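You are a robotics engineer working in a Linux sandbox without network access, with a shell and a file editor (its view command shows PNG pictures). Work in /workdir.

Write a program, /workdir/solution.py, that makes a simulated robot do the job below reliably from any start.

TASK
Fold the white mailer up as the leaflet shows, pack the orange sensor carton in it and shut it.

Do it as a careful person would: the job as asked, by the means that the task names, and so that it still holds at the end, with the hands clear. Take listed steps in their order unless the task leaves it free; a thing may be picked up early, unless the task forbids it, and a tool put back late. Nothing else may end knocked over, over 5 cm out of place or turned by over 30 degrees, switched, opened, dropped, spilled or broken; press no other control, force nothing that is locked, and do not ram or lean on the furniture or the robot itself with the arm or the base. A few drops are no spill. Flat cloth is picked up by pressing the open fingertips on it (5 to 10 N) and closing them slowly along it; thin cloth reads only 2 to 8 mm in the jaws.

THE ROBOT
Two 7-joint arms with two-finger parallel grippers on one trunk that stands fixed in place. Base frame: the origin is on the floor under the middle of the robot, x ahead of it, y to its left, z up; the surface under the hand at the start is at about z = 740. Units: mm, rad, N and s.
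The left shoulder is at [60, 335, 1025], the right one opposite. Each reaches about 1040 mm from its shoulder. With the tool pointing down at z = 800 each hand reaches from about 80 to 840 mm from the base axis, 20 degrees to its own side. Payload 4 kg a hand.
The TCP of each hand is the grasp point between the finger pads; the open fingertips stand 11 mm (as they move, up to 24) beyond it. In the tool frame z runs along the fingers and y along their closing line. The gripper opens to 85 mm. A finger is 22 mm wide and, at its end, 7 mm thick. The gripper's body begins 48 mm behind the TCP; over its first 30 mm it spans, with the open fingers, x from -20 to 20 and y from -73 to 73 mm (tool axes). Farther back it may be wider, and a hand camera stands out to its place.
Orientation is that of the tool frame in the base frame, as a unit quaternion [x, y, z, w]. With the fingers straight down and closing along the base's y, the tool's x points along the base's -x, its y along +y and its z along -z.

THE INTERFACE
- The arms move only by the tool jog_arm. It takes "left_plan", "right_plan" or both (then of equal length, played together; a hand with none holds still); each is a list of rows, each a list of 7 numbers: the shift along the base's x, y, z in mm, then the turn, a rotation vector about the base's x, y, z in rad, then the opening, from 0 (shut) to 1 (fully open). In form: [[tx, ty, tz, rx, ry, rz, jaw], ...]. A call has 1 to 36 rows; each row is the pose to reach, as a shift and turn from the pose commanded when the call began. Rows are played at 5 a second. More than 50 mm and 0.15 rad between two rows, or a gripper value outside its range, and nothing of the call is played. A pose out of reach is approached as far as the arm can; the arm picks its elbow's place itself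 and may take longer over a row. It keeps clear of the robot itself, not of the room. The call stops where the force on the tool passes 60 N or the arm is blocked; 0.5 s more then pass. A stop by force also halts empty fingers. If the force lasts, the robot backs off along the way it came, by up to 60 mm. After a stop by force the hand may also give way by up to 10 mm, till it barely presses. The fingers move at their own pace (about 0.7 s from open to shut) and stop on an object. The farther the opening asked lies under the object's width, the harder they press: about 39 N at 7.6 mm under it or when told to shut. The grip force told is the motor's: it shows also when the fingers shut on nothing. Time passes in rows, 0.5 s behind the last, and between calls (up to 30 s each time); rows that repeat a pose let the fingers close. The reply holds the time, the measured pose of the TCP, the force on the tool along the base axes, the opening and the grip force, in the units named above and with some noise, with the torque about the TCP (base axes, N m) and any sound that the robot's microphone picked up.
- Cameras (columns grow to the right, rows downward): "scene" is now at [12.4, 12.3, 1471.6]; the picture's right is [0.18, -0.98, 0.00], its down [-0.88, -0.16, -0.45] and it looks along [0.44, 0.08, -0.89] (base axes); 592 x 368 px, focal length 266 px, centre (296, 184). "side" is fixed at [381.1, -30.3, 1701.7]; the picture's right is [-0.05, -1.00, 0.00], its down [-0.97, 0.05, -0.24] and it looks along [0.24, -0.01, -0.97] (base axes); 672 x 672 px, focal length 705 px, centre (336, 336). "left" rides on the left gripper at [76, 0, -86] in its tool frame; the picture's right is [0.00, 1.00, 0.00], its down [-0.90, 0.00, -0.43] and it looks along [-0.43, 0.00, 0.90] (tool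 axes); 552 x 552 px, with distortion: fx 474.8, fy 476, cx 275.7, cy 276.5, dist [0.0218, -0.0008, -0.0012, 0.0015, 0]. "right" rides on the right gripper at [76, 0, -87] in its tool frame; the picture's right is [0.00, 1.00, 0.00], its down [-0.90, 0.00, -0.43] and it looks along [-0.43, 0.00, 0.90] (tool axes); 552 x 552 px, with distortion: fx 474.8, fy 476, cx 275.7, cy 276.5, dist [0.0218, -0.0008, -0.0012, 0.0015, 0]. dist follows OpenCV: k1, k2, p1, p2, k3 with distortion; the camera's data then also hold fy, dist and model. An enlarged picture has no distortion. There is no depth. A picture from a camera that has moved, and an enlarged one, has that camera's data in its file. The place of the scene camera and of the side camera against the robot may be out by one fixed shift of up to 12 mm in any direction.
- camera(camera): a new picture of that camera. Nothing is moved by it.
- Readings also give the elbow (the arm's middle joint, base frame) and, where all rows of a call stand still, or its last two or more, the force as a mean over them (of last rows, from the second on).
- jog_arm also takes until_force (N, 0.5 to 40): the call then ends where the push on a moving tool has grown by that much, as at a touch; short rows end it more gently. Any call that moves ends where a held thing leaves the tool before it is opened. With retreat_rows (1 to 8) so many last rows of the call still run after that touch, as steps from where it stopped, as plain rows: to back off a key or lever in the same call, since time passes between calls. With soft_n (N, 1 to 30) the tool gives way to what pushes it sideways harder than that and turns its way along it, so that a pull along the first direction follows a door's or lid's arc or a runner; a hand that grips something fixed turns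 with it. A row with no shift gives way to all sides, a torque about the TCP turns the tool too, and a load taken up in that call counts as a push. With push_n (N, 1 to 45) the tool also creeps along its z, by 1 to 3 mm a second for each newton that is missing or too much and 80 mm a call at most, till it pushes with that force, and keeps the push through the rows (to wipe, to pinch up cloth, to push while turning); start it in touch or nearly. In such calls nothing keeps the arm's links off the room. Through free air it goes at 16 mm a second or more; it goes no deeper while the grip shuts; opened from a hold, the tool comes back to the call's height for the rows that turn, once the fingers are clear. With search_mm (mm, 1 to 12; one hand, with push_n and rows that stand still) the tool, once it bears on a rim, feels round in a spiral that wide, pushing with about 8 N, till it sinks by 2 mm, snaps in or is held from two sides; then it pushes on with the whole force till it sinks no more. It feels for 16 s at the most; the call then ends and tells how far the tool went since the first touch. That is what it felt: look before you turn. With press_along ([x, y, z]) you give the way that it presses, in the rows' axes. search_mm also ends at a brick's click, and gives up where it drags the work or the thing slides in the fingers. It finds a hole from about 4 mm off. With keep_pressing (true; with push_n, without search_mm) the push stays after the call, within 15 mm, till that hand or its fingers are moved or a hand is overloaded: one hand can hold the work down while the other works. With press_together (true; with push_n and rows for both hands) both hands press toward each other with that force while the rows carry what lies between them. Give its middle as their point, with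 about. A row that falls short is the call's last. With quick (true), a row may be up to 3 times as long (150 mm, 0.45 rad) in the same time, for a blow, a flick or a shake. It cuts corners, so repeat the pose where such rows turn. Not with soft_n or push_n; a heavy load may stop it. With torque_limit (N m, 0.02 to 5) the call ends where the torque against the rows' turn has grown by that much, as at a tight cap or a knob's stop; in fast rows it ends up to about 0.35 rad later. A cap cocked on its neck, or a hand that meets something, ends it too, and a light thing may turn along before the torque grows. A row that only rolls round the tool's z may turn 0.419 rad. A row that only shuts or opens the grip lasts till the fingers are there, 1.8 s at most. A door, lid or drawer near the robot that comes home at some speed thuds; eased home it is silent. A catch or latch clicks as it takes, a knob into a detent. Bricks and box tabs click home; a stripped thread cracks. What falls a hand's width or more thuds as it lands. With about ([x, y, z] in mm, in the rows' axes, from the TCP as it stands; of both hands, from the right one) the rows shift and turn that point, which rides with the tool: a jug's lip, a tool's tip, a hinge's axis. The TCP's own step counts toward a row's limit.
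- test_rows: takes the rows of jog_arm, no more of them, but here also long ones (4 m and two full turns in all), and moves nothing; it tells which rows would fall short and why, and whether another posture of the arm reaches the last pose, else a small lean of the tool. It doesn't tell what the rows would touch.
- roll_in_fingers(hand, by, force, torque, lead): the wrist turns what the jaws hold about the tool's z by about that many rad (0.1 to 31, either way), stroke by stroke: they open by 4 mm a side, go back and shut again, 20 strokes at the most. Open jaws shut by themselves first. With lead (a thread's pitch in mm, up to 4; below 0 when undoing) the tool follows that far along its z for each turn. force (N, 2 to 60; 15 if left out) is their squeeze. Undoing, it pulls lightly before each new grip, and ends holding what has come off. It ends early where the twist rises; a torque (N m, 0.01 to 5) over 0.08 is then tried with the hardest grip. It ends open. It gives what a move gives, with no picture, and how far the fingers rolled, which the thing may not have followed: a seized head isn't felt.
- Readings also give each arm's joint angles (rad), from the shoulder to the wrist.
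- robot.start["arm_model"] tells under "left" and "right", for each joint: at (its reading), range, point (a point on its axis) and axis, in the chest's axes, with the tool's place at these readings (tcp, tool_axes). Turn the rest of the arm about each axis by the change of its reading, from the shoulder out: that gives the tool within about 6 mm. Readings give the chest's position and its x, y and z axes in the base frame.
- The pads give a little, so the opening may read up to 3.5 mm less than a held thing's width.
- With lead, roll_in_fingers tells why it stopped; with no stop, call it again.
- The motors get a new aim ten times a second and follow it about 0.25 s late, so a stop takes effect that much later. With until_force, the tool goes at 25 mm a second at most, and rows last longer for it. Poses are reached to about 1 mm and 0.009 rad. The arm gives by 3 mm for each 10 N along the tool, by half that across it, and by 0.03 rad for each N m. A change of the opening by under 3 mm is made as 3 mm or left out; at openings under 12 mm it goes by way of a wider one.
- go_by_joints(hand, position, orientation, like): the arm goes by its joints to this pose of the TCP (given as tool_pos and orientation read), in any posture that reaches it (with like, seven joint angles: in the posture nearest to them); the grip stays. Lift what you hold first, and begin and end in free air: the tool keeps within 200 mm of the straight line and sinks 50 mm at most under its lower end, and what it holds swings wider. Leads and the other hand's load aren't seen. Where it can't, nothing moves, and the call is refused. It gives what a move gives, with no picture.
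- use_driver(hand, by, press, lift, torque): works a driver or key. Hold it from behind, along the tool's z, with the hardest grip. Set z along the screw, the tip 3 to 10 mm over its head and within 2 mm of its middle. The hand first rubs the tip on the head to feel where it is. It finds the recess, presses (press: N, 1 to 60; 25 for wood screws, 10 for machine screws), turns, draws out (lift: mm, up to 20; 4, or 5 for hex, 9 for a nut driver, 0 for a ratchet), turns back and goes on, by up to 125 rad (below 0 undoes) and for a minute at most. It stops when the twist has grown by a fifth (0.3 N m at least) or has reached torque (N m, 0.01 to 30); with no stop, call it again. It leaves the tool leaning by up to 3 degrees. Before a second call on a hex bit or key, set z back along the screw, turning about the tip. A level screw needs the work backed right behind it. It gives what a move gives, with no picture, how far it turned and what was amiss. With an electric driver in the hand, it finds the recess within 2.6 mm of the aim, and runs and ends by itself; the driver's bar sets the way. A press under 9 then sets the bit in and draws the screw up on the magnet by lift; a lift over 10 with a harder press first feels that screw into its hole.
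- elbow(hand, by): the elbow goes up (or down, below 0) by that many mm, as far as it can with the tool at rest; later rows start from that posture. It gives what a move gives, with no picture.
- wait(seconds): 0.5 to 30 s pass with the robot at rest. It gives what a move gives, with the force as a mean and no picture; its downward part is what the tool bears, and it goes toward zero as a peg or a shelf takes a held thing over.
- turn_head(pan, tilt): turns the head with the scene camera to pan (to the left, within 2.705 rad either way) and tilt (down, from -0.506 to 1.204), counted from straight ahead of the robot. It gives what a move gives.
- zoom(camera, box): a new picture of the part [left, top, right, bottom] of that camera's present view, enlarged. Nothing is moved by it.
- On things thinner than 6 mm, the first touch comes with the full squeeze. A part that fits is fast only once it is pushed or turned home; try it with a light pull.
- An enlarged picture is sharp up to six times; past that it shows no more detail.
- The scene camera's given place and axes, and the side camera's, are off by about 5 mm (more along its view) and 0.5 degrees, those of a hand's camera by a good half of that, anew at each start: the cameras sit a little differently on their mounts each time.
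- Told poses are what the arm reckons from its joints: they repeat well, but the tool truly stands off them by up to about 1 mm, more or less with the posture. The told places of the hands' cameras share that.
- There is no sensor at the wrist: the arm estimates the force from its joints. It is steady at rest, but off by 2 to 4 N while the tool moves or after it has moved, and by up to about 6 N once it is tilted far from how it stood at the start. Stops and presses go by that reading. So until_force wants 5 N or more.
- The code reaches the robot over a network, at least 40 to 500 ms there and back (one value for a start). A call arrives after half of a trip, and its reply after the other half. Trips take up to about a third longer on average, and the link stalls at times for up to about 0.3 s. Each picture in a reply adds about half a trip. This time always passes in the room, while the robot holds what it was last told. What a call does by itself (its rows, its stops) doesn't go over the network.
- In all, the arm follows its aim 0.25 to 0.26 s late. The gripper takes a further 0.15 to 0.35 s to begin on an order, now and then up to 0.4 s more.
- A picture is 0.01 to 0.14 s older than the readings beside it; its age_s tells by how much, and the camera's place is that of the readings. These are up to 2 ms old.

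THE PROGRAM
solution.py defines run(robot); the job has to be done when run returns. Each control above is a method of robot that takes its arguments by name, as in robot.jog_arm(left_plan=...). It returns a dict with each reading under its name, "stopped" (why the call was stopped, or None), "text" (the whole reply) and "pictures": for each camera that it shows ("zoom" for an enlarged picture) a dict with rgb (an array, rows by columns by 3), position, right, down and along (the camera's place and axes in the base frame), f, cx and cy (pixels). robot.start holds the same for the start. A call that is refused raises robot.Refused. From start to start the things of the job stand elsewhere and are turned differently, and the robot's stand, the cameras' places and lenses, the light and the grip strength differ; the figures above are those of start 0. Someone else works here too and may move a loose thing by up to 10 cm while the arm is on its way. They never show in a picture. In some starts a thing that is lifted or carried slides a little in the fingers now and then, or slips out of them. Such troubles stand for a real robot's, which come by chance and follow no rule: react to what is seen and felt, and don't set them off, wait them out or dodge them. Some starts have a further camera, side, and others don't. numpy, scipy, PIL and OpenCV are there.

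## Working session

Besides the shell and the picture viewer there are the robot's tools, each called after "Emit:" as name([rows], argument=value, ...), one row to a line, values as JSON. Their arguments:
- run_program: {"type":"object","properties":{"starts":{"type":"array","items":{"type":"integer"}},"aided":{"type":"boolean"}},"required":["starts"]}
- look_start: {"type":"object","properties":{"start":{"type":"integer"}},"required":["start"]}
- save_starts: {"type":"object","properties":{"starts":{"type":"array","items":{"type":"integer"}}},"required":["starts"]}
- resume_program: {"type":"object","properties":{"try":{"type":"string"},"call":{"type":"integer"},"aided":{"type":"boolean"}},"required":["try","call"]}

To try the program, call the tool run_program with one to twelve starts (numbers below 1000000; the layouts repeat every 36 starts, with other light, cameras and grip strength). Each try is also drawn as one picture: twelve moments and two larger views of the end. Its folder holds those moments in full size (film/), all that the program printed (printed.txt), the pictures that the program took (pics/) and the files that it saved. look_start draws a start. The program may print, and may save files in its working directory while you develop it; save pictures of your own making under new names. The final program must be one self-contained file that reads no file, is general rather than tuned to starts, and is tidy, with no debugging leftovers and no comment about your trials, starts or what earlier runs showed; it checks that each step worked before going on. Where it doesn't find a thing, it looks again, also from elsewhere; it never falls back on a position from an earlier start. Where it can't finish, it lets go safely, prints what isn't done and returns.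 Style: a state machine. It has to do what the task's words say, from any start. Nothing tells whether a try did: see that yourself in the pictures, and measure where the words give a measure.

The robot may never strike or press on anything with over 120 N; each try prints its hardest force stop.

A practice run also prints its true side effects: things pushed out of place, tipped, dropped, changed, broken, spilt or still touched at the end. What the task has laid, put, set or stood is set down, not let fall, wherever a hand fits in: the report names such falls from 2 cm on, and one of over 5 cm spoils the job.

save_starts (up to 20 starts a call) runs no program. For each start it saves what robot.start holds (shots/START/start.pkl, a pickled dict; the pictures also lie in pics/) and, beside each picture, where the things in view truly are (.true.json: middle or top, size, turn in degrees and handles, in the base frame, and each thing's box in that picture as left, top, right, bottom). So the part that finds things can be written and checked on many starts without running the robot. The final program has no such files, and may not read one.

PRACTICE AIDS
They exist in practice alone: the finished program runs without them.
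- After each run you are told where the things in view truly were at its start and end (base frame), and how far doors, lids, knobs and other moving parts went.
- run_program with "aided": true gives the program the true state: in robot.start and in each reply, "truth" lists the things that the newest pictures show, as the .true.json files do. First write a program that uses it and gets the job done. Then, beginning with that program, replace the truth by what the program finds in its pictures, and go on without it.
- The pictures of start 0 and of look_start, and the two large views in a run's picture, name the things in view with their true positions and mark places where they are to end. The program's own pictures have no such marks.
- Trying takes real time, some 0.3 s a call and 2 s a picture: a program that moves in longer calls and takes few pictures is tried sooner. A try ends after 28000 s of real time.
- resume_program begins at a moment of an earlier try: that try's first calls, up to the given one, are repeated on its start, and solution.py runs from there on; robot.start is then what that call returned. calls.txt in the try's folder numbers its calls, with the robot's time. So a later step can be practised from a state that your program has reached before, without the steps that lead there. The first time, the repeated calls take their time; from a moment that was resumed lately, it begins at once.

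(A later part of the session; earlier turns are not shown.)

```bash
cd /workdir; ls; wc -l src/*.py dev/*.py; cat dev/build.sh
```

```text
__pycache__
data
dev
dry.py
final.py
geo.py
lay.py
lay2.py
lg.sh
mont.py
o1.txt
o2.txt
pics
rect.py
runs
shots
solution.py
src
start0
summ.py
t1.py
t2.py
t3.py
t4.py
t5.py
v1.py
v2.py
   117 src/a_base.py
   138 src/b_model.py
   241 src/c_arm.py
   363 src/e_vision.py
    64 src/e_watch.py
   191 src/f_stance.py
   220 src/g_plan.py
   484 src/h_job.py
    55 dev/coll.py
    74 dev/dry2.py
    20 dev/e1.py
    14 dev/e2.py
    12 dev/e3.py
     3 dev/e4.py
    21 dev/e5.py
    27 dev/ev1.py
    37 dev/fake.py
    43 dev/kin.py
    98 dev/lib.py
    27 dev/model.py
    50 dev/off.py
   217 dev/ops.py
   217 dev/ops_049.py
   105 dev/tail.py
  2838 total
#!/bin/bash
# usage: build.sh [extra python lines appended after the tail]
cd /workdir; for f in src/[a-h]_*.py; do cat $f; echo; echo; done | python3 -c "
import sys,re; print(re.sub(r'\n{4,}','\n\n\n',sys.stdin.read()).rstrip())" > final.py
cat final.py dev/tail.py > solution.py; for l in "$@"; do echo "$l" >> solution.py; done; python3 -m py_compile solution.py && wc -l final.py
```

```bash
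cd /workdir; cat src/a_base.py src/b_model.py
```

```text
"""Folds the white mailer, packs the orange sensor carton in it and shuts it.

Lengths are in mm, hinge angles and leans in degrees, headings in rad.
The mailer's frame has its origin under the middle of its floor, x along its length and y toward the lid.
A side is -1 (left) or +1 (right); it names a hand, and the side of the mailer where that hand works.
"""
import re
from collections import Counter, namedtuple
from contextlib import suppress
from enum import Enum

import cv2
import numpy as np
from numpy import degrees as deg, radians as rad
from scipy.spatial.transform import Rotation

TABLE_Z = 740.0
CARD = 3.0
CARTON = np.array([100.0, 42.0, 28.0])
FULL_OPENING = 85.3
PINCH = CARD  # the opening of fingers that are told to shut on the card
LEFT, RIGHT = -1, 1
SIDES = (LEFT, RIGHT)
HAND = {LEFT: "left", RIGHT: "right"}
EX, EY, EZ = np.eye(3)


class Setback(Exception):
    """A step did not go as meant; the scene has to be looked at again."""


class OutOfReach(Setback):
    """An arm fell short of a pose."""


# ---------------------------------------------------------------- geometry

def vec(*values):
    return np.array(values, float)


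def unit(v):
    v = np.asarray(v, float)
    return v / np.linalg.norm(v, axis=-1, keepdims=True)


def sind(angle):
    return np.sin(rad(angle))


def cosd(angle):
    return np.cos(rad(angle))


def wrap(angle):
    return (angle + np.pi) % (2 * np.pi) - np.pi


def rot(vector):
    return cv2.Rodrigues(np.asarray(vector, float))[0]


def rotvec(matrix):
    return Rotation.from_matrix(matrix).as_rotvec()


def heading(angle):
    return vec(np.cos(angle), np.sin(angle), 0)


def axes(z, x):
    """Tool axes with the fingers along z and the camera on the side of x."""
    z = unit(z)
    x = unit(x - z * (x @ z))
    return np.stack([x, np.cross(z, x), z], 1)


def tip_length(opening):
    """How far the fingertips stand beyond the TCP at this opening."""
    return np.sqrt(57.5 ** 2 - (37 - (FULL_OPENING - opening) / 2) ** 2) - 33


Pose = namedtuple("Pose", "at axes jaw")


class Frame:
    """A place and heading on the table."""

    def __init__(self, x, y, yaw):
        self.place = vec(x, y, yaw)
        self.origin = vec(x, y, TABLE_Z)
        self.yaw = yaw
        self.turn = rot(EZ * yaw)

    def to_base(self, points):
        return np.asarray(points, float) @ self.turn.T + self.origin

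    def from_base(self, points):
        return (points - self.origin) @ self.turn

    def tool(self, tip, along, camera, opening=0, pad=None, jaw=None):
        """The pose that has the fingertips' middle at tip, or the inner edge of the fingertip that lies toward pad.

        jaw is the opening to ask for, where that is not the one that the fingers will have.
        """
        local = axes(along, camera)
        across = 0 if pad is None else np.sign(local[:, 1] @ pad) * opening / 2
        at = self.to_base(np.asarray(tip, float) - local @ vec(0, across, tip_length(opening)))
        if jaw is None:
            jaw = 0 if opening == PINCH else opening
        return Pose(at, self.turn @ local, jaw)

    def offset(self, other):
        """How far the mailer's rim moves from this frame to the other, at the most."""
        return np.linalg.norm(self.origin - other.origin) + 150 * abs(wrap(self.yaw - other.yaw))


# ---------------------------------------------------------------- the mailer

Panel = namedtuple("Panel", "parent hinge axis outline")


def cut_blank():
    """The panels of the flat blank, each after the one that it hangs on."""
    panels = {}

    def add(name, parent, hinge, axis, outline):
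        outline = np.array(outline, float)
        if cv2.contourArea(outline.astype(np.float32), True) < 0:
            outline = outline[::-1]
        panels[name] = Panel(parent, vec(*hinge, CARD / 2), vec(*axis, 0), outline)

    def rect(x0, x1, y0, y1):
        return [(x0, y0), (x1, y0), (x1, y1), (x0, y1)]

    def arc(x, y, radius, start, end):
        return [(x + radius * cosd(a), y + radius * sind(a)) for a in np.linspace(start, end, 6)]

    add("floor", None, (0, 0), (1, 0), rect(-88.3, 88.3, -51.5, 51.5))
    add("front", "floor", (0, -51.5), (-1, 0),
        [(85.8, -106.7), (85.8, -51.5), (-85.8, -51.5), (-85.8, -106.7)] + arc(0, -106.7, 11, 180, 0))
    add("back", "floor", (0, 51.5), (1, 0), rect(-85.8, 85.8, 51.5, 106.5))
    add("lid", "back", (0, 106.5), (1, 0), rect(-77.7, 77.7, 106.5, 206.1))
    add("tuck", "lid", (0, 206.1), (1, 0),
        [(-72.3, 206.1), (72.3, 206.1)] + arc(50.3, 233, 22, 0, 90) + arc(-50.3, 233, 22, 90, 180))
    ear = np.array([(85.8, 54.7), (129.5, 54.7), (132.6, 58), (132.6, 88.7), (108, 103), (85.8, 104.7)])
    inner = [(150.1, -49), (203.8, -46), (203.8, -9), (206.8, -8), (206.8, 8), (203.8, 9), (203.8, 46), (150.1, 49)]
    wing = [(77.7, 109.5), (85, 110.5), (100, 120), (112, 135), (123.3, 151.5), (123.3, 183.5), (77.7, 199.5)]
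    for s in SIDES:
        for name, parent, x, outline in (
                ("front ear", "front", 85, ear * (1, -1)),
                ("back ear", "back", 85, ear),
                ("outer", "floor", 88.3, rect(88.3, 143.2, -53, 53)),
                ("ridge", ("outer", s), 143.2, rect(143.2, 150.1, -50, 50)),
                ("inner", ("ridge", s), 150.1, inner),
                ("wing", "lid", 77, wing)):
            add((name, s), parent, (s * x, 0), (0, -s), np.array(outline) * (s, 1))
    return panels


PANELS = cut_blank()
HINGES = list(PANELS)[1:]
BEND_RANGES = {"front": (0, 120), "back": (0, 120), "lid": (-16, 92), "tuck": (-20, 112), "front ear": (-40, 128),
               "back ear": (-40, 128), "outer": (0, 92), "inner": (0, 184), "wing": (-4, 128)}
CHART_ORIGIN, CHART_SCALE = vec(-215, -115), 2


def chart_panels():
    """A picture of the flat blank that holds each panel's number, and -1 beside it."""
    chart = np.full((380 * CHART_SCALE, 430 * CHART_SCALE), -1, np.int16)
    for number, panel in enumerate(PANELS.values()):
        corners = ((panel.outline - CHART_ORIGIN) * CHART_SCALE - 0.5) * 16
        cv2.fillPoly(chart, [np.int32(corners)], number, shift=4)
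    return chart


CHART = chart_panels()


def panel_at(flat):
    cell = np.clip((flat[..., :2] - CHART_ORIGIN) * CHART_SCALE, 0, vec(*CHART.shape[::-1]) - 1).astype(int)
    return CHART[cell[..., 1], cell[..., 0]]


def sample_rims(step=6.0):
    """Points along all outlines: their panel's number, place, outward direction, and whether the card is cut there."""
    rims = []
    for number, panel in enumerate(PANELS.values()):
        for a, b in zip(panel.outline, np.roll(panel.outline, -1, 0)):
            count = int(round(np.linalg.norm(b - a) / step))
            along = unit(b - a)
            rims += [(number, *(a + (b - a) * (i + 0.5) / count), 0, along[1], -along[0], 0) for i in range(count)]
    rims = np.array(rims)
    places, outward = rims[:, 1:4], rims[:, 4:]
    return rims[:, 0].astype(int), places, outward, panel_at(places + outward) < 0


RIM_PANEL, RIM_PLACE, RIM_OUTWARD, RIM_CUT = sample_rims()
SHEET = vec(*[(x, y, CARD / 2) for x in range(-203, 204, 14) for y in range(-102, 255, 14)])
SHEET = np.r_[SHEET[panel_at(SHEET) >= 0], RIM_PLACE[::2] - RIM_OUTWARD[::2]]


class Mailer:
    """Where the mailer lies and how far each of its hinges is bent."""

    def __init__(self, frame, bends=None):
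        self.frame = frame
        self.bends = {name: 0.0 for name in PANELS} | (bends or {})
        placed = {None: (frame.turn, frame.origin)}
        for name, panel in PANELS.items():
            turn, shift = placed[panel.parent]
            bend = rot(panel.axis * rad(self.bends[name]))
            placed[name] = (turn @ bend, shift + turn @ (panel.hinge - bend @ panel.hinge))
        self.turns = np.array([placed[name][0] for name in PANELS])
        self.shifts = np.array([placed[name][1] for name in PANELS])

    def __getitem__(self, name):
        return self.bends[name]

    def bent(self, bends):
        return Mailer(self.frame, self.bends | bends)

    def moved(self, frame):
        return Mailer(frame, self.bends)

    def place(self, panel, flat):
        """Where points of the flat blank are now; panel holds their panels' numbers."""
        return np.einsum("...ij,...j->...i", self.turns[panel], flat) + self.shifts[panel]

    def cloud(self):
        """Points all over the card."""
        return self.place(panel_at(SHEET), SHEET)

    def faces(self):
        """The outlines of both faces of every panel."""
        return [self.place(number, np.c_[panel.outline, np.full(len(panel.outline), z)])
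                for number, panel in enumerate(PANELS.values()) for z in (0, CARD)]

    def first_hit(self, eye, rays):
        """For each ray, the multiple of it at which it meets the mailer, or infinity."""
        start = np.einsum("pij,pi->pj", self.turns, eye - self.shifts)[:, None]
        along = np.einsum("pij,ni->pnj", self.turns, rays)
        hits = []
        for z in (0, CARD):
            reach = (z - start[..., 2]) / (along[..., 2] + 1e-9)
            on_panel = panel_at(start + along * reach[..., None]) == np.arange(len(PANELS))[:, None]
            hits.append(np.where(on_panel, reach, np.inf).min(0))
        return np.minimum(*hits)




def roll(mailer, side):
    """How far a side's inner wall is turned against its outer wall."""
    return mailer["ridge", side] + mailer["inner", side]
```

```bash
cd /workdir; cat src/c_arm.py
```

```text
# ---------------------------------------------------------------- the arms

FINGER_BALLS = [7, 8, 9, 12, 13, 14]


def hand_balls(pose):
    """Balls (x, y, z, radius) that cover a hand with its camera and wrist."""
    half, tip = pose.jaw / 2, tip_length(pose.jaw)
    balls = [(0, 0, -85, 42), (0, 0, -125, 44), (0, 0, -165, 46), (0, 0, -205, 50),
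             (81, 0, -100, 33), (55, 0, -100, 26), (-40, 0, -102, 30)]
    for s in SIDES:
        balls += [(0, s * (half + 4), tip - 8, 12), (0, s * (half + 6), tip - 26, 14),
                  (0, s * (half * 0.8 + 22), tip - 48, 18), (0, s * 50, -58, 26), (60, s * 24, -155, 31)]
    balls = np.array(balls, float)
    return np.c_[balls[:, :3] @ pose.axes.T + pose.at, balls[:, 3]]


def ball_gap(a, b):
    return (np.linalg.norm(a[:, None, :3] - b[:, :3], axis=2) - a[:, None, 3] - b[:, 3]).min()


def over_table(balls):
    return (balls[:, 2] - balls[:, 3]).min() - TABLE_Z


class Arm:
    """The kinematics of one arm."""

    def __init__(self, model, chest, chest_axes):
        self.zero = np.array(model["at"])
        self.limits = np.array(model["range"])
        self.points = np.array(model["point"]) @ chest_axes + chest
        self.joint_axes = unit(model["axis"]) @ chest_axes
        self.tcp = np.array(model["tcp"]) @ chest_axes + chest
        tool_axes = np.array(model["tool_axes"]) @ chest_axes
        self.tool_axes = axes(tool_axes[2], tool_axes[0])
        self.span = np.linalg.norm(np.diff(self.points[1::2], axis=0), axis=1).sum()
        self.hand_length = np.linalg.norm(self.tcp - self.points[5])

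    def forward(self, joints):
        """The tool's place and axes, and a point and the axis of each joint."""
        turn, shift = np.eye(3), np.zeros(3)
        points, joint_axes = np.empty((2, 7, 3))
        for i, angle in enumerate(joints - self.zero):
            points[i], joint_axes[i] = turn @ self.points[i] + shift, turn @ self.joint_axes[i]
            turn = turn @ rot(self.joint_axes[i] * angle)
            shift = points[i] - turn @ self.points[i]
        return turn @ self.tcp + shift, turn @ self.tool_axes, points, joint_axes

    def follow(self, pose, joints):
        """The joints that the arm comes to from these for the pose, or None."""
        if self.slack(pose) < 0:
            return None
        low, high = self.limits.T
        for i in range(40):
            at, tool_axes, points, joint_axes = self.forward(joints)
            error = np.r_[(pose.at - at) / 300, cv2.Rodrigues(pose.axes @ tool_axes.T)[0].ravel()]
            if np.abs(error).max() < 1e-3 and i > 8:
                break
            jacobian = np.r_[np.cross(joint_axes, at - points).T / 300, joint_axes.T]
            inverse = jacobian.T @ np.linalg.inv(jacobian @ jacobian.T + 1e-3 * np.eye(6))
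            off_limits = -0.3 * ((2 * joints - low - high) / (high - low)) ** 7
            step = inverse @ error + (np.eye(7) - inverse @ jacobian) @ off_limits
            joints = np.clip(joints + step * min(1, 0.4 / (np.abs(step).max() + 1e-9)), low, high)
        return joints if np.abs(error).max() < 5e-3 else None

    def reach(self, pose, joints):
        """Like follow, but the wrist may roll the other way round."""
        found = [self.follow(pose, np.r_[joints[:6], roll]) for roll in (joints[6], 0, -1.8, 1.8)]
        return min((q for q in found if q is not None), default=None,
                   key=lambda q: 0.3 * np.abs(q - joints)[:6].sum() - 5 * min(self.margin(q), 0.4))

    def slack(self, pose):
        """How far the wrist is from being too near to the shoulder, or too far from it."""
        distance = np.linalg.norm(pose.at - pose.axes[:, 2] * self.hand_length - self.points[1])
        return min(distance - 0.35 * self.span, self.span - 3 - distance)

    def margin(self, joints):
        return np.minimum(joints - self.limits[:, 0], self.limits[:, 1] - joints).min()

    def balls(self, joints, pose):
        """Balls that cover the arm and its hand."""
        points = self.forward(joints)[2]
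        links = np.r_[np.linspace(points[1], points[3], 12), np.linspace(points[3], points[5], 10)]
        return np.r_[np.c_[links, np.full(len(links), 58)], hand_balls(pose)]


def between(a, b, share):
    return Pose(a.at + (b.at - a.at) * share, rot(rotvec(b.axes @ a.axes.T) * share) @ a.axes, b.jaw)


def raised(pose, by):
    return pose._replace(at=pose.at + EZ * by)


def rest_pose(side):
    return Pose(vec(420, -side * 400, TABLE_Z + 300), axes(-EZ, EX), 30)


class Body:
    """The robot's two hands, moved along ways of poses in the base frame."""

    def __init__(self, robot):
        self.robot, self.reading, self.clicks = robot, robot.start, 0
        chest = np.array(robot.start["chest position"]), np.array(robot.start["chest axes"])
        self.arms = {s: Arm(robot.start["arm_model"][HAND[s]], *chest) for s in SIDES}
        self.aim = {s: self.pose(s) for s in SIDES}

    def call(self, control, **arguments):
        try:
            reply = getattr(self.robot, control)(**arguments)
        except self.robot.Refused as refusal:
            raise Setback(f"{control} was refused: {refusal}")
        if "left_tool_pos" in reply:
            self.reading = reply
        self.clicks += "click" in reply["text"]
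        return reply

    def read(self, side, name):
        return np.array(self.reading[f"{HAND[side]}_{name}"], float)

    def pose(self, side):
        return Pose(self.read(side, "tool_pos"), Rotation.from_quat(self.read(side, "orientation")).as_matrix(),
                    self.width(side))

    def width(self, side):
        return float(self.read(side, "gripper_width"))

    def holds(self, side):
        return self.width(side) > self.aim[side].jaw + 1.5

    def joints(self, side):
        return self.read(side, "joint angles")

    def balls(self, side):
        return self.arms[side].balls(self.joints(side), self.pose(side))

    def settle(self, side):
        """Takes the hand's measured pose as the one that it was last told."""
        self.aim[side] = self.pose(side)._replace(jaw=self.aim[side].jaw)

    def wait(self, seconds):
        self.call("wait", seconds=seconds)

    def go(self, side, way, step=30, **options):
        return self.go_both({side: way}, step, **options)

    def go_both(self, ways, step=30, turn=0.12, **options):
        """Moves the hands through their poses in step; returns whether they got to the end without a touch."""
        rows = self.cut_into_rows(ways, step, turn)
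        while rows:
            batch = []
            for row in rows[:36]:
                if any(np.linalg.norm(rotvec(row[s].axes @ self.aim[s].axes.T)) > 2.9 for s in ways):
                    break
                batch.append(row)
            plans = {HAND[s] + "_plan": [self.plan_row(s, row[s]) for row in batch] for s in ways}
            reply = self.call("jog_arm", **plans, **options)
            if reply["stopped"]:
                rows = rows[self.note_stop(batch, reply["stopped"]):]
                if "as much as was asked" in reply["stopped"]:
                    return False
                if "left the tool" not in reply["stopped"]:
                    raise Setback(reply["stopped"].split(";")[0])
            else:
                self.aim.update(batch[-1])
                rows = rows[len(batch):]
                if "short by" in reply["text"]:
                    for side in ways:
                        self.settle(side)
                    raise OutOfReach("a pose was out of reach")
        return True

    def cut_into_rows(self, ways, step, turn):
        rows, last = [], {s: self.aim[s] for s in ways}
        for i in range(max(map(len, ways.values()))):
            goal = {s: way[min(i, len(way) - 1)] for s, way in ways.items()}
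            count = max(max(np.linalg.norm(goal[s].at - last[s].at) / step,
                            np.linalg.norm(rotvec(goal[s].axes @ last[s].axes.T)) / turn) for s in ways)
            count = max(1, int(np.ceil(count - 1e-6)))
            rows += [{s: between(last[s], goal[s], (k + 1) / count) for s in ways} for k in range(count)]
            last = goal
        return rows

    def plan_row(self, side, pose):
        aim = self.aim[side]
        return np.r_[pose.at - aim.at, rotvec(pose.axes @ aim.axes.T), np.clip(pose.jaw / FULL_OPENING, 0, 1)].tolist()

    def note_stop(self, batch, reason):
        """Works out where a stopped call has left each hand's aim; returns how many rows were played in full."""
        row = re.search(r"row (\d+)", reason)
        played = min(int(row.group(1)) if row else len(batch), len(batch)) - 1
        for side in SIDES:
            if side not in batch[0]:
                self.settle(side)
                continue
            a, b = batch[played - 1][side] if played else self.aim[side], batch[played][side]
            line = b.at - a.at
            share = np.clip((self.pose(side).at - a.at) @ line / max(line @ line, 1e-6), -3, 1)
            self.aim[side] = between(a, b, max(share, 0))._replace(at=a.at + line * share)
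        return played

    def bear_down(self, side, force):
        """The hand presses down, and keeps doing so until it is moved again."""
        self.go(side, [self.aim[side]] * 3, push_n=force, keep_pressing=True, press_along=[0, 0, -1])
        self.settle(side)

    def route(self, side, goal, room):
        """A way to the goal, as low as leaves the hand some room; room tells how much its balls have."""
        arm, start, joints = self.arms[side], self.aim[side], self.joints(side)
        end = arm.reach(goal, joints)
        if end is None:
            raise Setback("a pose is out of reach")
        shares = np.arange(1, 9) / 8
        turns = [arm.forward(joints + (end - joints) * share)[1] for share in shares[:-1]] + [goal.axes]
        wanted = min(25, room(hand_balls(start)), room(hand_balls(goal))) - 3
        top, best = max(start.at[2], goal.at[2]), (-np.inf, None)
        for height in (None, top, top + 50, top + 100, top + 160):
            a, b = (pose if height is None else raised(pose, height - pose.at[2]) for pose in (start, goal))
            way = [Pose(a.at + (b.at - a.at) * share, turn, goal.jaw) for share, turn in zip(shares, turns)]
            way = [a] * (a is not start) + way + [goal] * (b is not goal)
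            checks = [between(p, q, share) for p, q in zip([start] + way, way) for share in (0.33, 0.67, 1)]
            least = min(room(hand_balls(pose)) if arm.slack(pose) > 0 else -999 for pose in checks)
            if least >= wanted:
                return way
            best = max(best, (least, way), key=lambda entry: entry[0])
        return best[1]

    def travel(self, goals, room):
        """Takes hands through free air to their goals."""
        ways = {}
        for side, goal in goals.items():
            self.settle(side)
            other = self.balls(-side)
            way = self.route(side, goal, lambda balls: min(room(balls), ball_gap(balls, other)))
            ways[side] = way
        self.go_both(ways, step=48, turn=0.145)
        for side in goals:
            self.settle(side)
```

```bash
cd /workdir; cat src/e_vision.py src/e_watch.py
```

```text
# ---------------------------------------------------------------- pictures

TALLEST = 275.0  # nothing on the table is higher than the leaflet
WOOD_TO_CARD = 0.43  # how much lower log(red / blue) is on white card than on the wood
CARD_SHADES = np.float32([(-20, 25, 80), (-110, 10, 110)]).T  # colour mixes in which lit card and shaded card stand out


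def sample(image, pixels):
    u, v = np.float32(pixels - 0.5).reshape(-1, pixels.shape[-2], 2).transpose(2, 0, 1)
    values = cv2.remap(image, u, v, cv2.INTER_LINEAR, borderMode=cv2.BORDER_REPLICATE)
    return values.reshape(pixels.shape[:-1] + image.shape[2:])


class Camera:
    """A pinhole camera; fix is the shift and turn of its mount against what the robot tells, in the mount's axes."""

    def __init__(self, picture, fix=np.zeros(6), mount=np.eye(3)):
        self.picture, self.mount = picture, mount
        self.eye = np.array(picture["position"]) + mount @ fix[:3]
        self.axes = rot(mount @ fix[3:]) @ np.array([picture["right"], picture["down"], picture["along"]]).T
        self.focal = vec(picture["f"], picture.get("fy", picture["f"]))
        self.centre = vec(picture["cx"], picture["cy"])
        self.size = vec(*picture["rgb"].shape[1::-1])

    def project(self, points):
        local = (points - self.eye) @ self.axes
        x, y = np.moveaxis(local[..., :2] / np.maximum(local[..., 2:], 1), -1, 0)
        k1, k2, p1, p2, k3 = self.picture.get("dist", np.zeros(5))
        r2 = np.minimum(x * x + y * y, 2)
        radial = 1 + r2 * (k1 + r2 * (k2 + r2 * k3))
        bent = [x * radial + 2 * p1 * x * y + p2 * (r2 + 2 * x * x), y * radial + p1 * (r2 + 2 * y * y) + 2 * p2 * x * y]
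        return np.stack(bent, -1) * self.focal + self.centre

    def rays(self, pixels):
        plane = (pixels - self.centre) / self.focal
        k1 = self.picture.get("dist", np.zeros(5))[0]
        plane = plane / (1 + k1 * (plane ** 2).sum(-1, keepdims=True))
        return np.concatenate([plane, np.ones_like(plane[..., :1])], -1) @ self.axes.T

    def scale(self, point):
        """Pixels to the mm at this point."""
        return self.focal[0] / ((point - self.eye) @ self.axes[:, 2])


class View:
    """A picture, made ready for finding card in it; balls cover what of the robot may be in the way."""

    def __init__(self, camera, balls):
        self.camera = camera
        rgb = camera.picture["rgb"].astype(np.float32)
        self.rgb = cv2.GaussianBlur(rgb, (0, 0), 1.0) + 4
        clear = np.ones(rgb.shape[:2], np.uint8)
        for ball in balls:
            way = ball[:3] - camera.eye
            depth, distance = way @ camera.axes[:, 2], np.linalg.norm(way)
            if depth > ball[3] * 1.2 and depth > 0.4 * distance:
                radius = camera.focal[0] * (ball[3] + 2) / depth * (distance / depth) ** 0.5
                cv2.circle(clear, np.int32(camera.project(ball[:3])), int(radius) + 1, 0, -1)
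        self.clear = clear.astype(np.float32)
        warmth = np.log(self.rgb[..., 0] / self.rgb[..., 2])
        lit = (clear > 0) & (self.rgb.mean(2) > 40)
        if lit.mean() < 0.05:
            raise Setback("the picture is dark or blocked")
        wood = lit & (np.abs(warmth - np.percentile(warmth[lit], 88)) < 0.2)
        self.wood_colour = np.median(self.rgb[wood], 0)
        self.warmth = warmth - np.median(warmth[wood])
        self.shades = cv2.GaussianBlur(rgb / self.wood_colour @ CARD_SHADES, (0, 0), 0.7)
        self.light = self.rgb.mean(2) / self.wood_colour.mean()
        white = np.clip((-self.warmth / WOOD_TO_CARD - 0.25) * 2.5, 0, 1) * np.clip((self.light - 0.25) * 5, 0, 1)
        self.cardness = (2 * white - 1) * self.clear

    def sees(self, pixels):
        inside = ((pixels > 1) & (pixels < self.camera.size - 1)).all(-1)
        return inside & (sample(self.clear, pixels) > 0.99)

    def on_table(self, image, points):
        """The image's values at points in space, and 0 where the picture doesn't reach."""
        pixels = self.camera.project(points)
        return sample(image, pixels) * ((pixels > 0) & (pixels < self.camera.size)).all(-1)

    def silhouette(self, mailer):
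        mask = np.zeros(self.clear.shape, np.uint8)
        for face in mailer.faces():
            cv2.fillPoly(mask, [np.int32((self.camera.project(face) - 0.5) * 16)], 1, shift=4)
        return mask

    def rims(self, mailer):
        """Where the picture should turn from a face of the card to a dark cut edge or to the table.

        Returns the numbers of those rim points' panels, their flat places, their pixels and the normals there.
        """
        camera = self.camera
        middle = mailer.place(RIM_PANEL, RIM_PLACE + EZ * CARD / 2)
        to_eye = np.einsum("nij,ni->nj", mailer.turns[RIM_PANEL], unit(camera.eye - middle))
        cut_shows = RIM_CUT & ((to_eye * RIM_OUTWARD).sum(1) > 0.25)
        near, far = (RIM_PLACE + np.outer(which, EZ * CARD) for which in (to_eye[:, 2] > 0, to_eye[:, 2] <= 0))
        at_near, at_far, along, outside = camera.project(mailer.place(RIM_PANEL, np.array([
            near, far, near + np.cross(EZ, RIM_OUTWARD), np.where(cut_shows[:, None], far, near) + RIM_OUTWARD])))
        normals = unit((along - at_near)[:, ::-1] * (1, -1) + 1e-9)
        normals *= np.where(((outside - at_near) * normals).sum(1) < 0, -1, 1)[:, None]
        depth = (middle - camera.eye) @ camera.axes[:, 2]
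        before, beyond = (mailer.first_hit(camera.eye, camera.rays(pixels)) - depth for pixels in (
            at_near - 1.5 * normals, np.where(cut_shows[:, None], at_far, at_near) + 2.5 * normals))
        cut_shows &= (before > -3) & (beyond > -3)
        outline = (np.abs(before) < 8) & (np.abs(to_eye[:, 2]) > 0.15) & np.isinf(beyond)
        shown = np.r_[outline | (cut_shows & np.isfinite(before)), cut_shows & np.isfinite(beyond)]
        pixels, normals = np.r_[at_near, at_far], np.r_[normals, -normals]
        shown &= self.sees(pixels - normals * 3) & self.sees(pixels + normals * 3)
        return np.tile(RIM_PANEL, 2)[shown], np.r_[near, far][shown], pixels[shown], normals[shown]

    def support(self, mailer, reach):
        """For each rim point in view, how clearly the picture shows it within reach, from -1 to 1."""
        _, _, pixels, normals = self.rims(mailer)
        if not len(pixels):
            return np.zeros(0)
        offsets, drop = self.drops(pixels, normals, reach)
        return 2 * np.clip((drop - 0.1) / 0.2, 0, 1) * (1 - 0.4 * (offsets / (reach + 1)) ** 2) - 1

    def drops(self, pixels, normals, reach):
        """How far along each normal, within reach, the picture turns darker most clearly, and by what share."""
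        offsets = np.arange(-reach - 1.5, reach + 1.6, 0.5)
        profile = sample(self.shades, pixels[:, None] + normals[:, None] * offsets[:, None])
        drop = (profile[:, :-4] - profile[:, 4:]) / (np.maximum(profile[:, :-4], profile[:, 4:]).clip(0) + (10, 35))
        slope, offsets = profile[:, 1:-3] - profile[:, 3:-1], offsets[2:-2]
        peak = (slope[:, 1:-1] >= slope[:, :-2]) & (slope[:, 1:-1] > slope[:, 2:])
        nearness = 1 - 0.5 * (offsets[1:-1, None] / (reach + 0.5)) ** 2
        merit = (peak * np.minimum(drop[:, 1:-1], (0.35, 0.3)) * nearness).reshape(len(pixels), -1)
        (step, shade), rows = np.divmod(merit.argmax(1) + 2, 2), np.arange(len(pixels))
        a, b, c = (slope[rows, step + k, shade] for k in (-1, 0, 1))
        between = np.clip(0.5 * (a - c) / np.minimum(a - 2 * b + c, -1e-6), -1, 1)
        return offsets[step] + 0.5 * between, np.where(merit.max(1) > 0, drop[rows, step, shade], 0)


def fit_rims(views, build, spread, reaches):
    """Finds the parameters with which the mailer's rims lie on the pictures' edges.

    build(parameters) gives the mailer and a camera for each view; spread is how far each parameter may be from 0.
    Returns the parameters, their standard errors, and the share of the rim points that found their edge.
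    """
    values, nudges = np.zeros(len(spread)), np.diag(spread * 1e-3)
    for reach in reaches:
        mailer, cameras = build(values)
        matches = []
        for view, camera in zip(views, cameras):
            view.camera = camera
            panels, flat, pixels, normals = view.rims(mailer)
            if len(panels) < 12:
                raise Setback("too little of the mailer is in view")
            scale = camera.scale(mailer.frame.origin)
            offsets, drop = view.drops(pixels, normals, max(1.5, round(reach * scale)))
            matches.append((panels, flat, pixels + normals * offsets[:, None], normals / scale, drop))
        strength = np.clip((np.concatenate([match[-1] for match in matches]) - 0.08) / 0.15, 0, 1)

        def misses(parameters):
            model, eyes = build(parameters)
            return np.concatenate([((eye.project(model.place(panel, flat)) - found) * across).sum(1)
                                   for eye, (panel, flat, found, across, _) in zip(eyes, matches)])

        miss = misses(values)
        jacobian = np.stack([(misses(values + nudge) - miss) / nudge.sum() for nudge in nudges], 1)
        for _ in range(4):
            weight = strength / (1 + (miss / (0.3 * reach)) ** 2) ** 2
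            normal = (jacobian.T * weight) @ jacobian + np.diag(spread ** -2.0)
            step = -np.linalg.solve(normal, jacobian.T @ (weight * miss) + values / spread ** 2)
            values, miss = values + step, miss + jacobian @ step
    return values, np.sqrt(np.diag(np.linalg.inv(normal))), np.mean((strength > 0.3) & (np.abs(miss) < 1.2))


def table_grid(low, high, cell):
    x, y = np.meshgrid(np.arange(low[0], high[0], cell), np.arange(low[1], high[1], cell), indexing="ij")
    return np.stack([x, y, np.full(x.shape, TABLE_Z)], -1)


def search_mailer(view, mailer, yaws, cell=4.0):
    """The frames at which the mailer's silhouette suits the picture best, the best first."""
    grid = table_grid((-40, -800), (1200, 800), cell)
    seen = view.on_table(view.cardness, grid).astype(np.float32)
    eye, origin = view.camera.eye, mailer.frame.origin
    size, found = int(720 / cell), []
    for yaw in yaws:
        shape = np.zeros((size, size), np.uint8)
        for face in mailer.moved(Frame(*origin[:2], yaw)).faces():
            shadow = eye + (face - eye) * (eye[2] - TABLE_Z) / (eye[2] - face[:, 2:])
            cv2.fillPoly(shape, [np.int32(((shadow - origin)[:, 1::-1] / cell + size // 2) * 16)], 1, shift=4)
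        around = cv2.dilate(shape, np.ones((9, 9), np.uint8)) - shape
        pattern = np.float32(shape / shape.sum() - around / around.sum())
        score = cv2.filter2D(seen, -1, pattern, borderType=cv2.BORDER_CONSTANT)
        best = np.unravel_index(score.argmax(), score.shape)
        found.append((score[best] / 2, Frame(*grid[best][:2], yaw)))
    return max(found, key=lambda entry: entry[0])


def fit_frame(view, mailer, reaches):
    def build(values):
        return mailer.moved(Frame(*(mailer.frame.place + values))), [view.camera]

    return build(fit_rims([view], build, vec(30, 30, 0.1), reaches)[0])[0]


def fit_bends(view, mailer, reaches, shift, loose=()):
    """Fits the frame and the hinges that are bent; also returns the share of the rim points that found their edge."""
    hinges = [name for name in HINGES if abs(mailer[name]) + abs(mailer[PANELS[name].parent]) > 3 or name in loose]

    def build(values):
        bends = {name: mailer[name] + change for name, change in zip(hinges, values[3:])}
        return Mailer(Frame(*(mailer.frame.place + values[:3])), mailer.bends | bends), [view.camera]

    spread = np.r_[shift, shift, shift / 150, [8 if name in loose else 2 for name in hinges]]
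    values, _, share = fit_rims([view], build, spread, reaches)
    return build(values)[0], share


def scan_hinge(view, mailer, name):
    """The mailer with this hinge at the angle that the picture bears out best."""
    def bent(angle):
        if name[0] != "inner":
            return mailer.bent({name: angle})
        ridge = np.interp(angle, (25, 82, 125, 180), (0, 55, 55, 92))
        return mailer.bent({("ridge", name[1]): ridge, name: angle - ridge})

    now = roll(mailer, name[1]) if name[0] == "inner" else mailer[name]
    low, high = BEND_RANGES[name if name in BEND_RANGES else name[0]]
    best = max(np.r_[now, np.arange(low, high + 1, 4)],
               key=lambda angle: view.support(bent(angle), 3.5).sum() - 0.02 * abs(angle - now))
    return bent(max(best + np.arange(-3, 4), key=lambda angle: view.support(bent(angle), 1.5).sum()))


def fit_mailer(view, starts, hinges):
    """The mailer near one of these that suits the picture best, with the named hinges at any angle, and its share."""
    fits = []
    for mailer in starts:
        mailer = fit_frame(view, mailer, (12, 8, 5, 3))
        for name in sorted(hinges, key=HINGES.index):
            mailer = scan_hinge(view, mailer, name)
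        fits.append(fit_bends(view, mailer, (9, 6, 4, 3, 2, 2), 10, hinges))
    return max(fits, key=lambda fit: view.support(fit[0], 1.5).sum() + 4 * (fit is fits[0]))


def fit_mounts(scene, hand_views, mailer):
    """Fits the flat blank and the mounts of the scene camera and of one hand's camera to all views at once."""
    views = [scene] + hand_views
    told = [view.camera for view in views]

    def build(values):
        fixes = [values[3:9]] + [values[9:]] * len(hand_views)
        return (mailer.moved(Frame(*(mailer.frame.place + values[:3]))),
                [Camera(camera.picture, fix, camera.mount) for camera, fix in zip(told, fixes)])

    spread = np.r_[30, 30, 0.1, [10] * 3, [0.01] * 3, [3] * 3, [0.005] * 3]
    values, _, share = fit_rims(views, build, spread, (24, 16, 12, 8, 5, 3, 2, 2))
    return values[3:9], build(values)[0], share


Carton = namedtuple("Carton", "frame size")


def carton_faces(camera, carton, lift):
    """The pixel outlines of the carton's silhouette and top."""
    corners = vec(*[(x, y, z) for z in (0, 1) for x in (-0.5, 0.5) for y in (-0.5, 0.5)]) * carton.size + EZ * lift
    pixels = np.int32((camera.project(carton.frame.to_base(corners)) - 0.5) * 16)
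    return cv2.convexHull(pixels), cv2.convexHull(pixels[4:])


def orangeness(view):
    redness = np.log(view.rgb[..., 0] / view.rgb[..., 1]) - np.log(view.wood_colour[0] / view.wood_colour[1])
    return np.clip((view.warmth - 0.2) * 4, 0, 1) * np.clip((redness - 0.12) * 6, 0, 1) * view.clear


def spot_carton(view, near):
    """Roughly where the orange patch is that looks most like a part of the carton, or None."""
    count, _, stats, middles = cv2.connectedComponentsWithStats(np.uint8(orangeness(view) > 0.5))
    best = (0, None)
    for area, pixel in zip(stats[1:count, cv2.CC_STAT_AREA], middles[1:]):
        ray = view.camera.rays(pixel + 0.5)
        point = view.camera.eye + ray * (TABLE_Z + CARTON[2] / 2 - view.camera.eye[2]) / ray[2]
        area = area / view.camera.scale(point) ** 2
        merit = min(area, 900) / (100 + np.linalg.norm(point - near))
        if 200 < area < 9000 and merit > best[0]:
            best = (merit, point)
    return best[1]


def fit_carton(view, mailer, near):
    """The carton's pose near this point, lying flat or on its long side, and how well it fits (at best 1)."""
    camera, orange = view.camera, orangeness(view)
    white = np.maximum(view.cardness, 0)
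    behind = cv2.dilate(view.silhouette(mailer), np.ones((5, 5), np.uint8))
    on_side = np.float32((2 * orange - 1) * view.clear)
    on_top = np.float32(on_side + white * np.where(behind, 1.1, 1.8) * (1 - orange))
    middle = np.int32(camera.size // 2)

    def match(size, place, yaw, reach):
        carton = Carton(Frame(*place[:2], yaw), size)
        anchor = camera.project(carton.frame.to_base(EZ * size[2] / 2))
        shift = middle - np.int32(anchor)
        whole, top = (cv2.fillConvexPoly(np.zeros_like(on_top), face + shift * 16, 1, shift=4)
                      for face in carton_faces(camera, carton, 0))
        x, y, w, h = cv2.boundingRect(np.uint8(whole))
        kernel_anchor = (int(middle[0] - x), int(middle[1] - y))
        score = sum(cv2.filter2D(evidence, -1, pattern[y:y + h, x:x + w], anchor=kernel_anchor,
                                 borderType=cv2.BORDER_CONSTANT)
                    for evidence, pattern in ((on_top, top), (on_side, whole - top)))
        window = cv2.circle(np.zeros(score.shape, np.uint8), np.int32(anchor), int(reach * camera.scale(place)), 1, -1)
        _, peak, _, pixel = cv2.minMaxLoc(score, window)
        ray = camera.rays(anchor + pixel - np.int32(anchor))
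        point = camera.eye + ray * (TABLE_Z + size[2] / 2 - camera.eye[2]) / ray[2]
        return peak, size, point, yaw, peak / whole.sum()

    best = max((match(size, near, yaw, 65) for size in (CARTON, CARTON[[0, 2, 1]])
                for yaw in rad(np.arange(0, 180, 10))), key=lambda entry: entry[0])
    for step in (4, 2, 1, 0.5):
        best = max((match(size, best[2], best[3] + rad(step * k), 8) for k in (-1, 0, 1)
                    for size in ((CARTON, CARTON[[0, 2, 1]]) if step > 2 else (best[1],))), key=lambda entry: entry[0])
    return Carton(Frame(*best[2][:2], best[3]), best[1]), best[4]


class Table:
    """Distances over the table's plane: to its edge, to anything that lies on it, and to anything tall."""

    CELL, LOW, HIGH = 4.0, vec(0, -700), vec(1100, 700)

    def __init__(self, view, mailer, carton):
        grid = table_grid(self.LOW, self.HIGH, self.CELL)
        known = view.silhouette(mailer)
        cv2.fillConvexPoly(known, carton_faces(view.camera, carton, 0)[0], 1, shift=4)
        known = cv2.dilate(known, np.ones((7, 7), np.uint8)) | (view.clear == 0)
        known = view.on_table(np.float32(known), grid) > 0
        red, green = (np.log(view.rgb[..., i] / view.wood_colour[i]) for i in (0, 1))
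        woody = (view.warmth > -0.17) & (view.light > 0.45) & (np.abs(red - green + 0.03) < 0.14)
        wood = self.opened((view.on_table(np.float32(woody), grid) > 0.5) & ~known, 20)
        cord = cv2.morphologyEx(view.warmth, cv2.MORPH_BLACKHAT, np.ones((9, 9), np.uint8)) > 0.15
        _, labels = cv2.connectedComponents(np.uint8(wood | known))
        wood &= labels == labels[self.cells(mailer.frame.origin)]
        top = cv2.fillConvexPoly(np.zeros(wood.shape, np.uint8), cv2.convexHull(cv2.findNonZero(np.uint8(wood))), 1)
        self.inside = self.distance(top == 0) - self.distance(top > 0)
        free = ~known & (self.inside > 10)
        other = free & (view.on_table(np.float32(~woody), grid) > 0.5)
        tall = other & (self.distance(self.opened(other, 28)) < 24)
        self.eye = view.camera.eye
        foot = ((self.eye[:2] - self.LOW) / self.CELL)[::-1]
        for factor in 1 + 0.02 * 2.0 ** np.arange(5):
            stretch = cv2.getRotationMatrix2D(foot, 0, factor)
            tall |= cv2.warpAffine(np.uint8(tall), stretch, tall.shape[::-1]) > 0
        self.from_tall = self.distance(tall)
        self.from_things = self.distance(tall | (free & (view.on_table(np.float32(cord), grid) > 0.3)))

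    def opened(self, mask, width):
        return cv2.morphologyEx(np.uint8(mask), cv2.MORPH_OPEN, np.ones((int(width / self.CELL),) * 2, np.uint8)) > 0

    def distance(self, mask):
        return np.minimum(cv2.distanceTransform(np.uint8(~mask), cv2.DIST_L2, 5) * self.CELL, 500)

    def cells(self, points):
        cell = np.clip(np.round((points[..., :2] - self.LOW) / self.CELL), 0, (self.HIGH - self.LOW) // self.CELL - 1)
        return cell[..., 0].astype(int), cell[..., 1].astype(int)

    def room(self, balls):
        """How far these balls are from the leaflet, which leans away from the robot."""
        height = balls[:, 2] - TABLE_Z
        below = balls[:, :2] + unit(self.eye[:2] - balls[:, :2]) * 0.35 * np.maximum(height, 0)[:, None]
        return (np.hypot(self.from_tall[self.cells(below)], np.maximum(height - TALLEST, 0)) - balls[:, 3]).min()


class Eyes:
    """Finds the mailer and the carton, mostly with the head's camera."""

    TILT = 1.02
    TABLE = vec((150, 0, TABLE_Z), (1050, 0, TABLE_Z), (520, -540, TABLE_Z), (520, 540, TABLE_Z))

    def __init__(self, body):
        self.body, self.wide, self.fix = body, None, np.zeros(6)

    def turn(self, pan):
        self.body.call("turn_head", pan=pan, tilt=self.TILT)
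        self.wide = Camera(self.body.call("camera", camera="scene")["pictures"]["scene"])

    def view(self, points, border=0):
        """An enlarged view of these points and a border in mm."""
        pixels = self.wide.project(points)
        border *= self.wide.scale(points.mean(0))
        low = np.clip(pixels.min(0) - border, 0, self.wide.size - 40)
        high = np.clip(pixels.max(0) + border, low + 30, self.wide.size)
        picture = self.body.call("zoom", camera="scene", box=[int(v) for v in (*low, *high)])["pictures"]["zoom"]
        return View(Camera(picture, self.fix), np.r_[self.body.balls(LEFT), self.body.balls(RIGHT)])

    def hand_view(self, side):
        pose = self.body.pose(side)
        picture = self.body.call("camera", camera=HAND[side])["pictures"][HAND[side]]
        return View(Camera(picture, mount=pose.axes), hand_balls(pose)[FINGER_BALLS])

    def blank(self):
        """The flat blank, wherever it lies."""
        for pan in (0, 0.35, -0.35):
            self.turn(pan)
            score, frame = search_mailer(self.view(self.TABLE), Mailer(Frame(500, 0, 0)), rad(np.arange(0, 360, 6)))
            if score > 0.4:
                blank = Mailer(frame)
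                return fit_frame(self.view(blank.cloud(), 25), blank, (16, 12, 8, 5, 4))
        raise Setback("the flat mailer is not to be seen")

    def calibrate(self, blank, hand_views):
        """Finds how the head's camera really sits, from the blank as this and a hand's camera show it."""
        view = self.view(blank.cloud(), 25)
        if fit_frame(view, blank, (16, 12, 8, 5, 4)).frame.offset(blank.frame) > 4:
            raise Setback("the mailer was moved while it was measured")
        fix, blank, share = fit_mounts(view, hand_views, blank)
        if share < 0.7:
            raise Setback("the cameras disagree about the mailer")
        self.fix = fix
        return blank

    def mailer(self, expected, hinges=()):
        """The mailer as it is now; the named hinges may be bent otherwise than expected."""
        raise NotImplementedError

    def carton(self, mailer, last):
        """The carton, sought first where it was last and then everywhere."""
        known = (last or mailer).frame
        for anywhere in (False, True)[last is None:]:
            near = spot_carton(self.view(self.TABLE), known.origin) if anywhere else known.origin
            if near is None:
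                continue
            carton, quality = fit_carton(self.view(near[None], 110), mailer, near)
            if quality > 0.55:
                yaw = known.yaw + wrap(2 * (carton.frame.yaw - known.yaw)) / 2
                return carton._replace(frame=Frame(*carton.frame.origin[:2], yaw))
        raise Setback("the carton is not to be seen")
```

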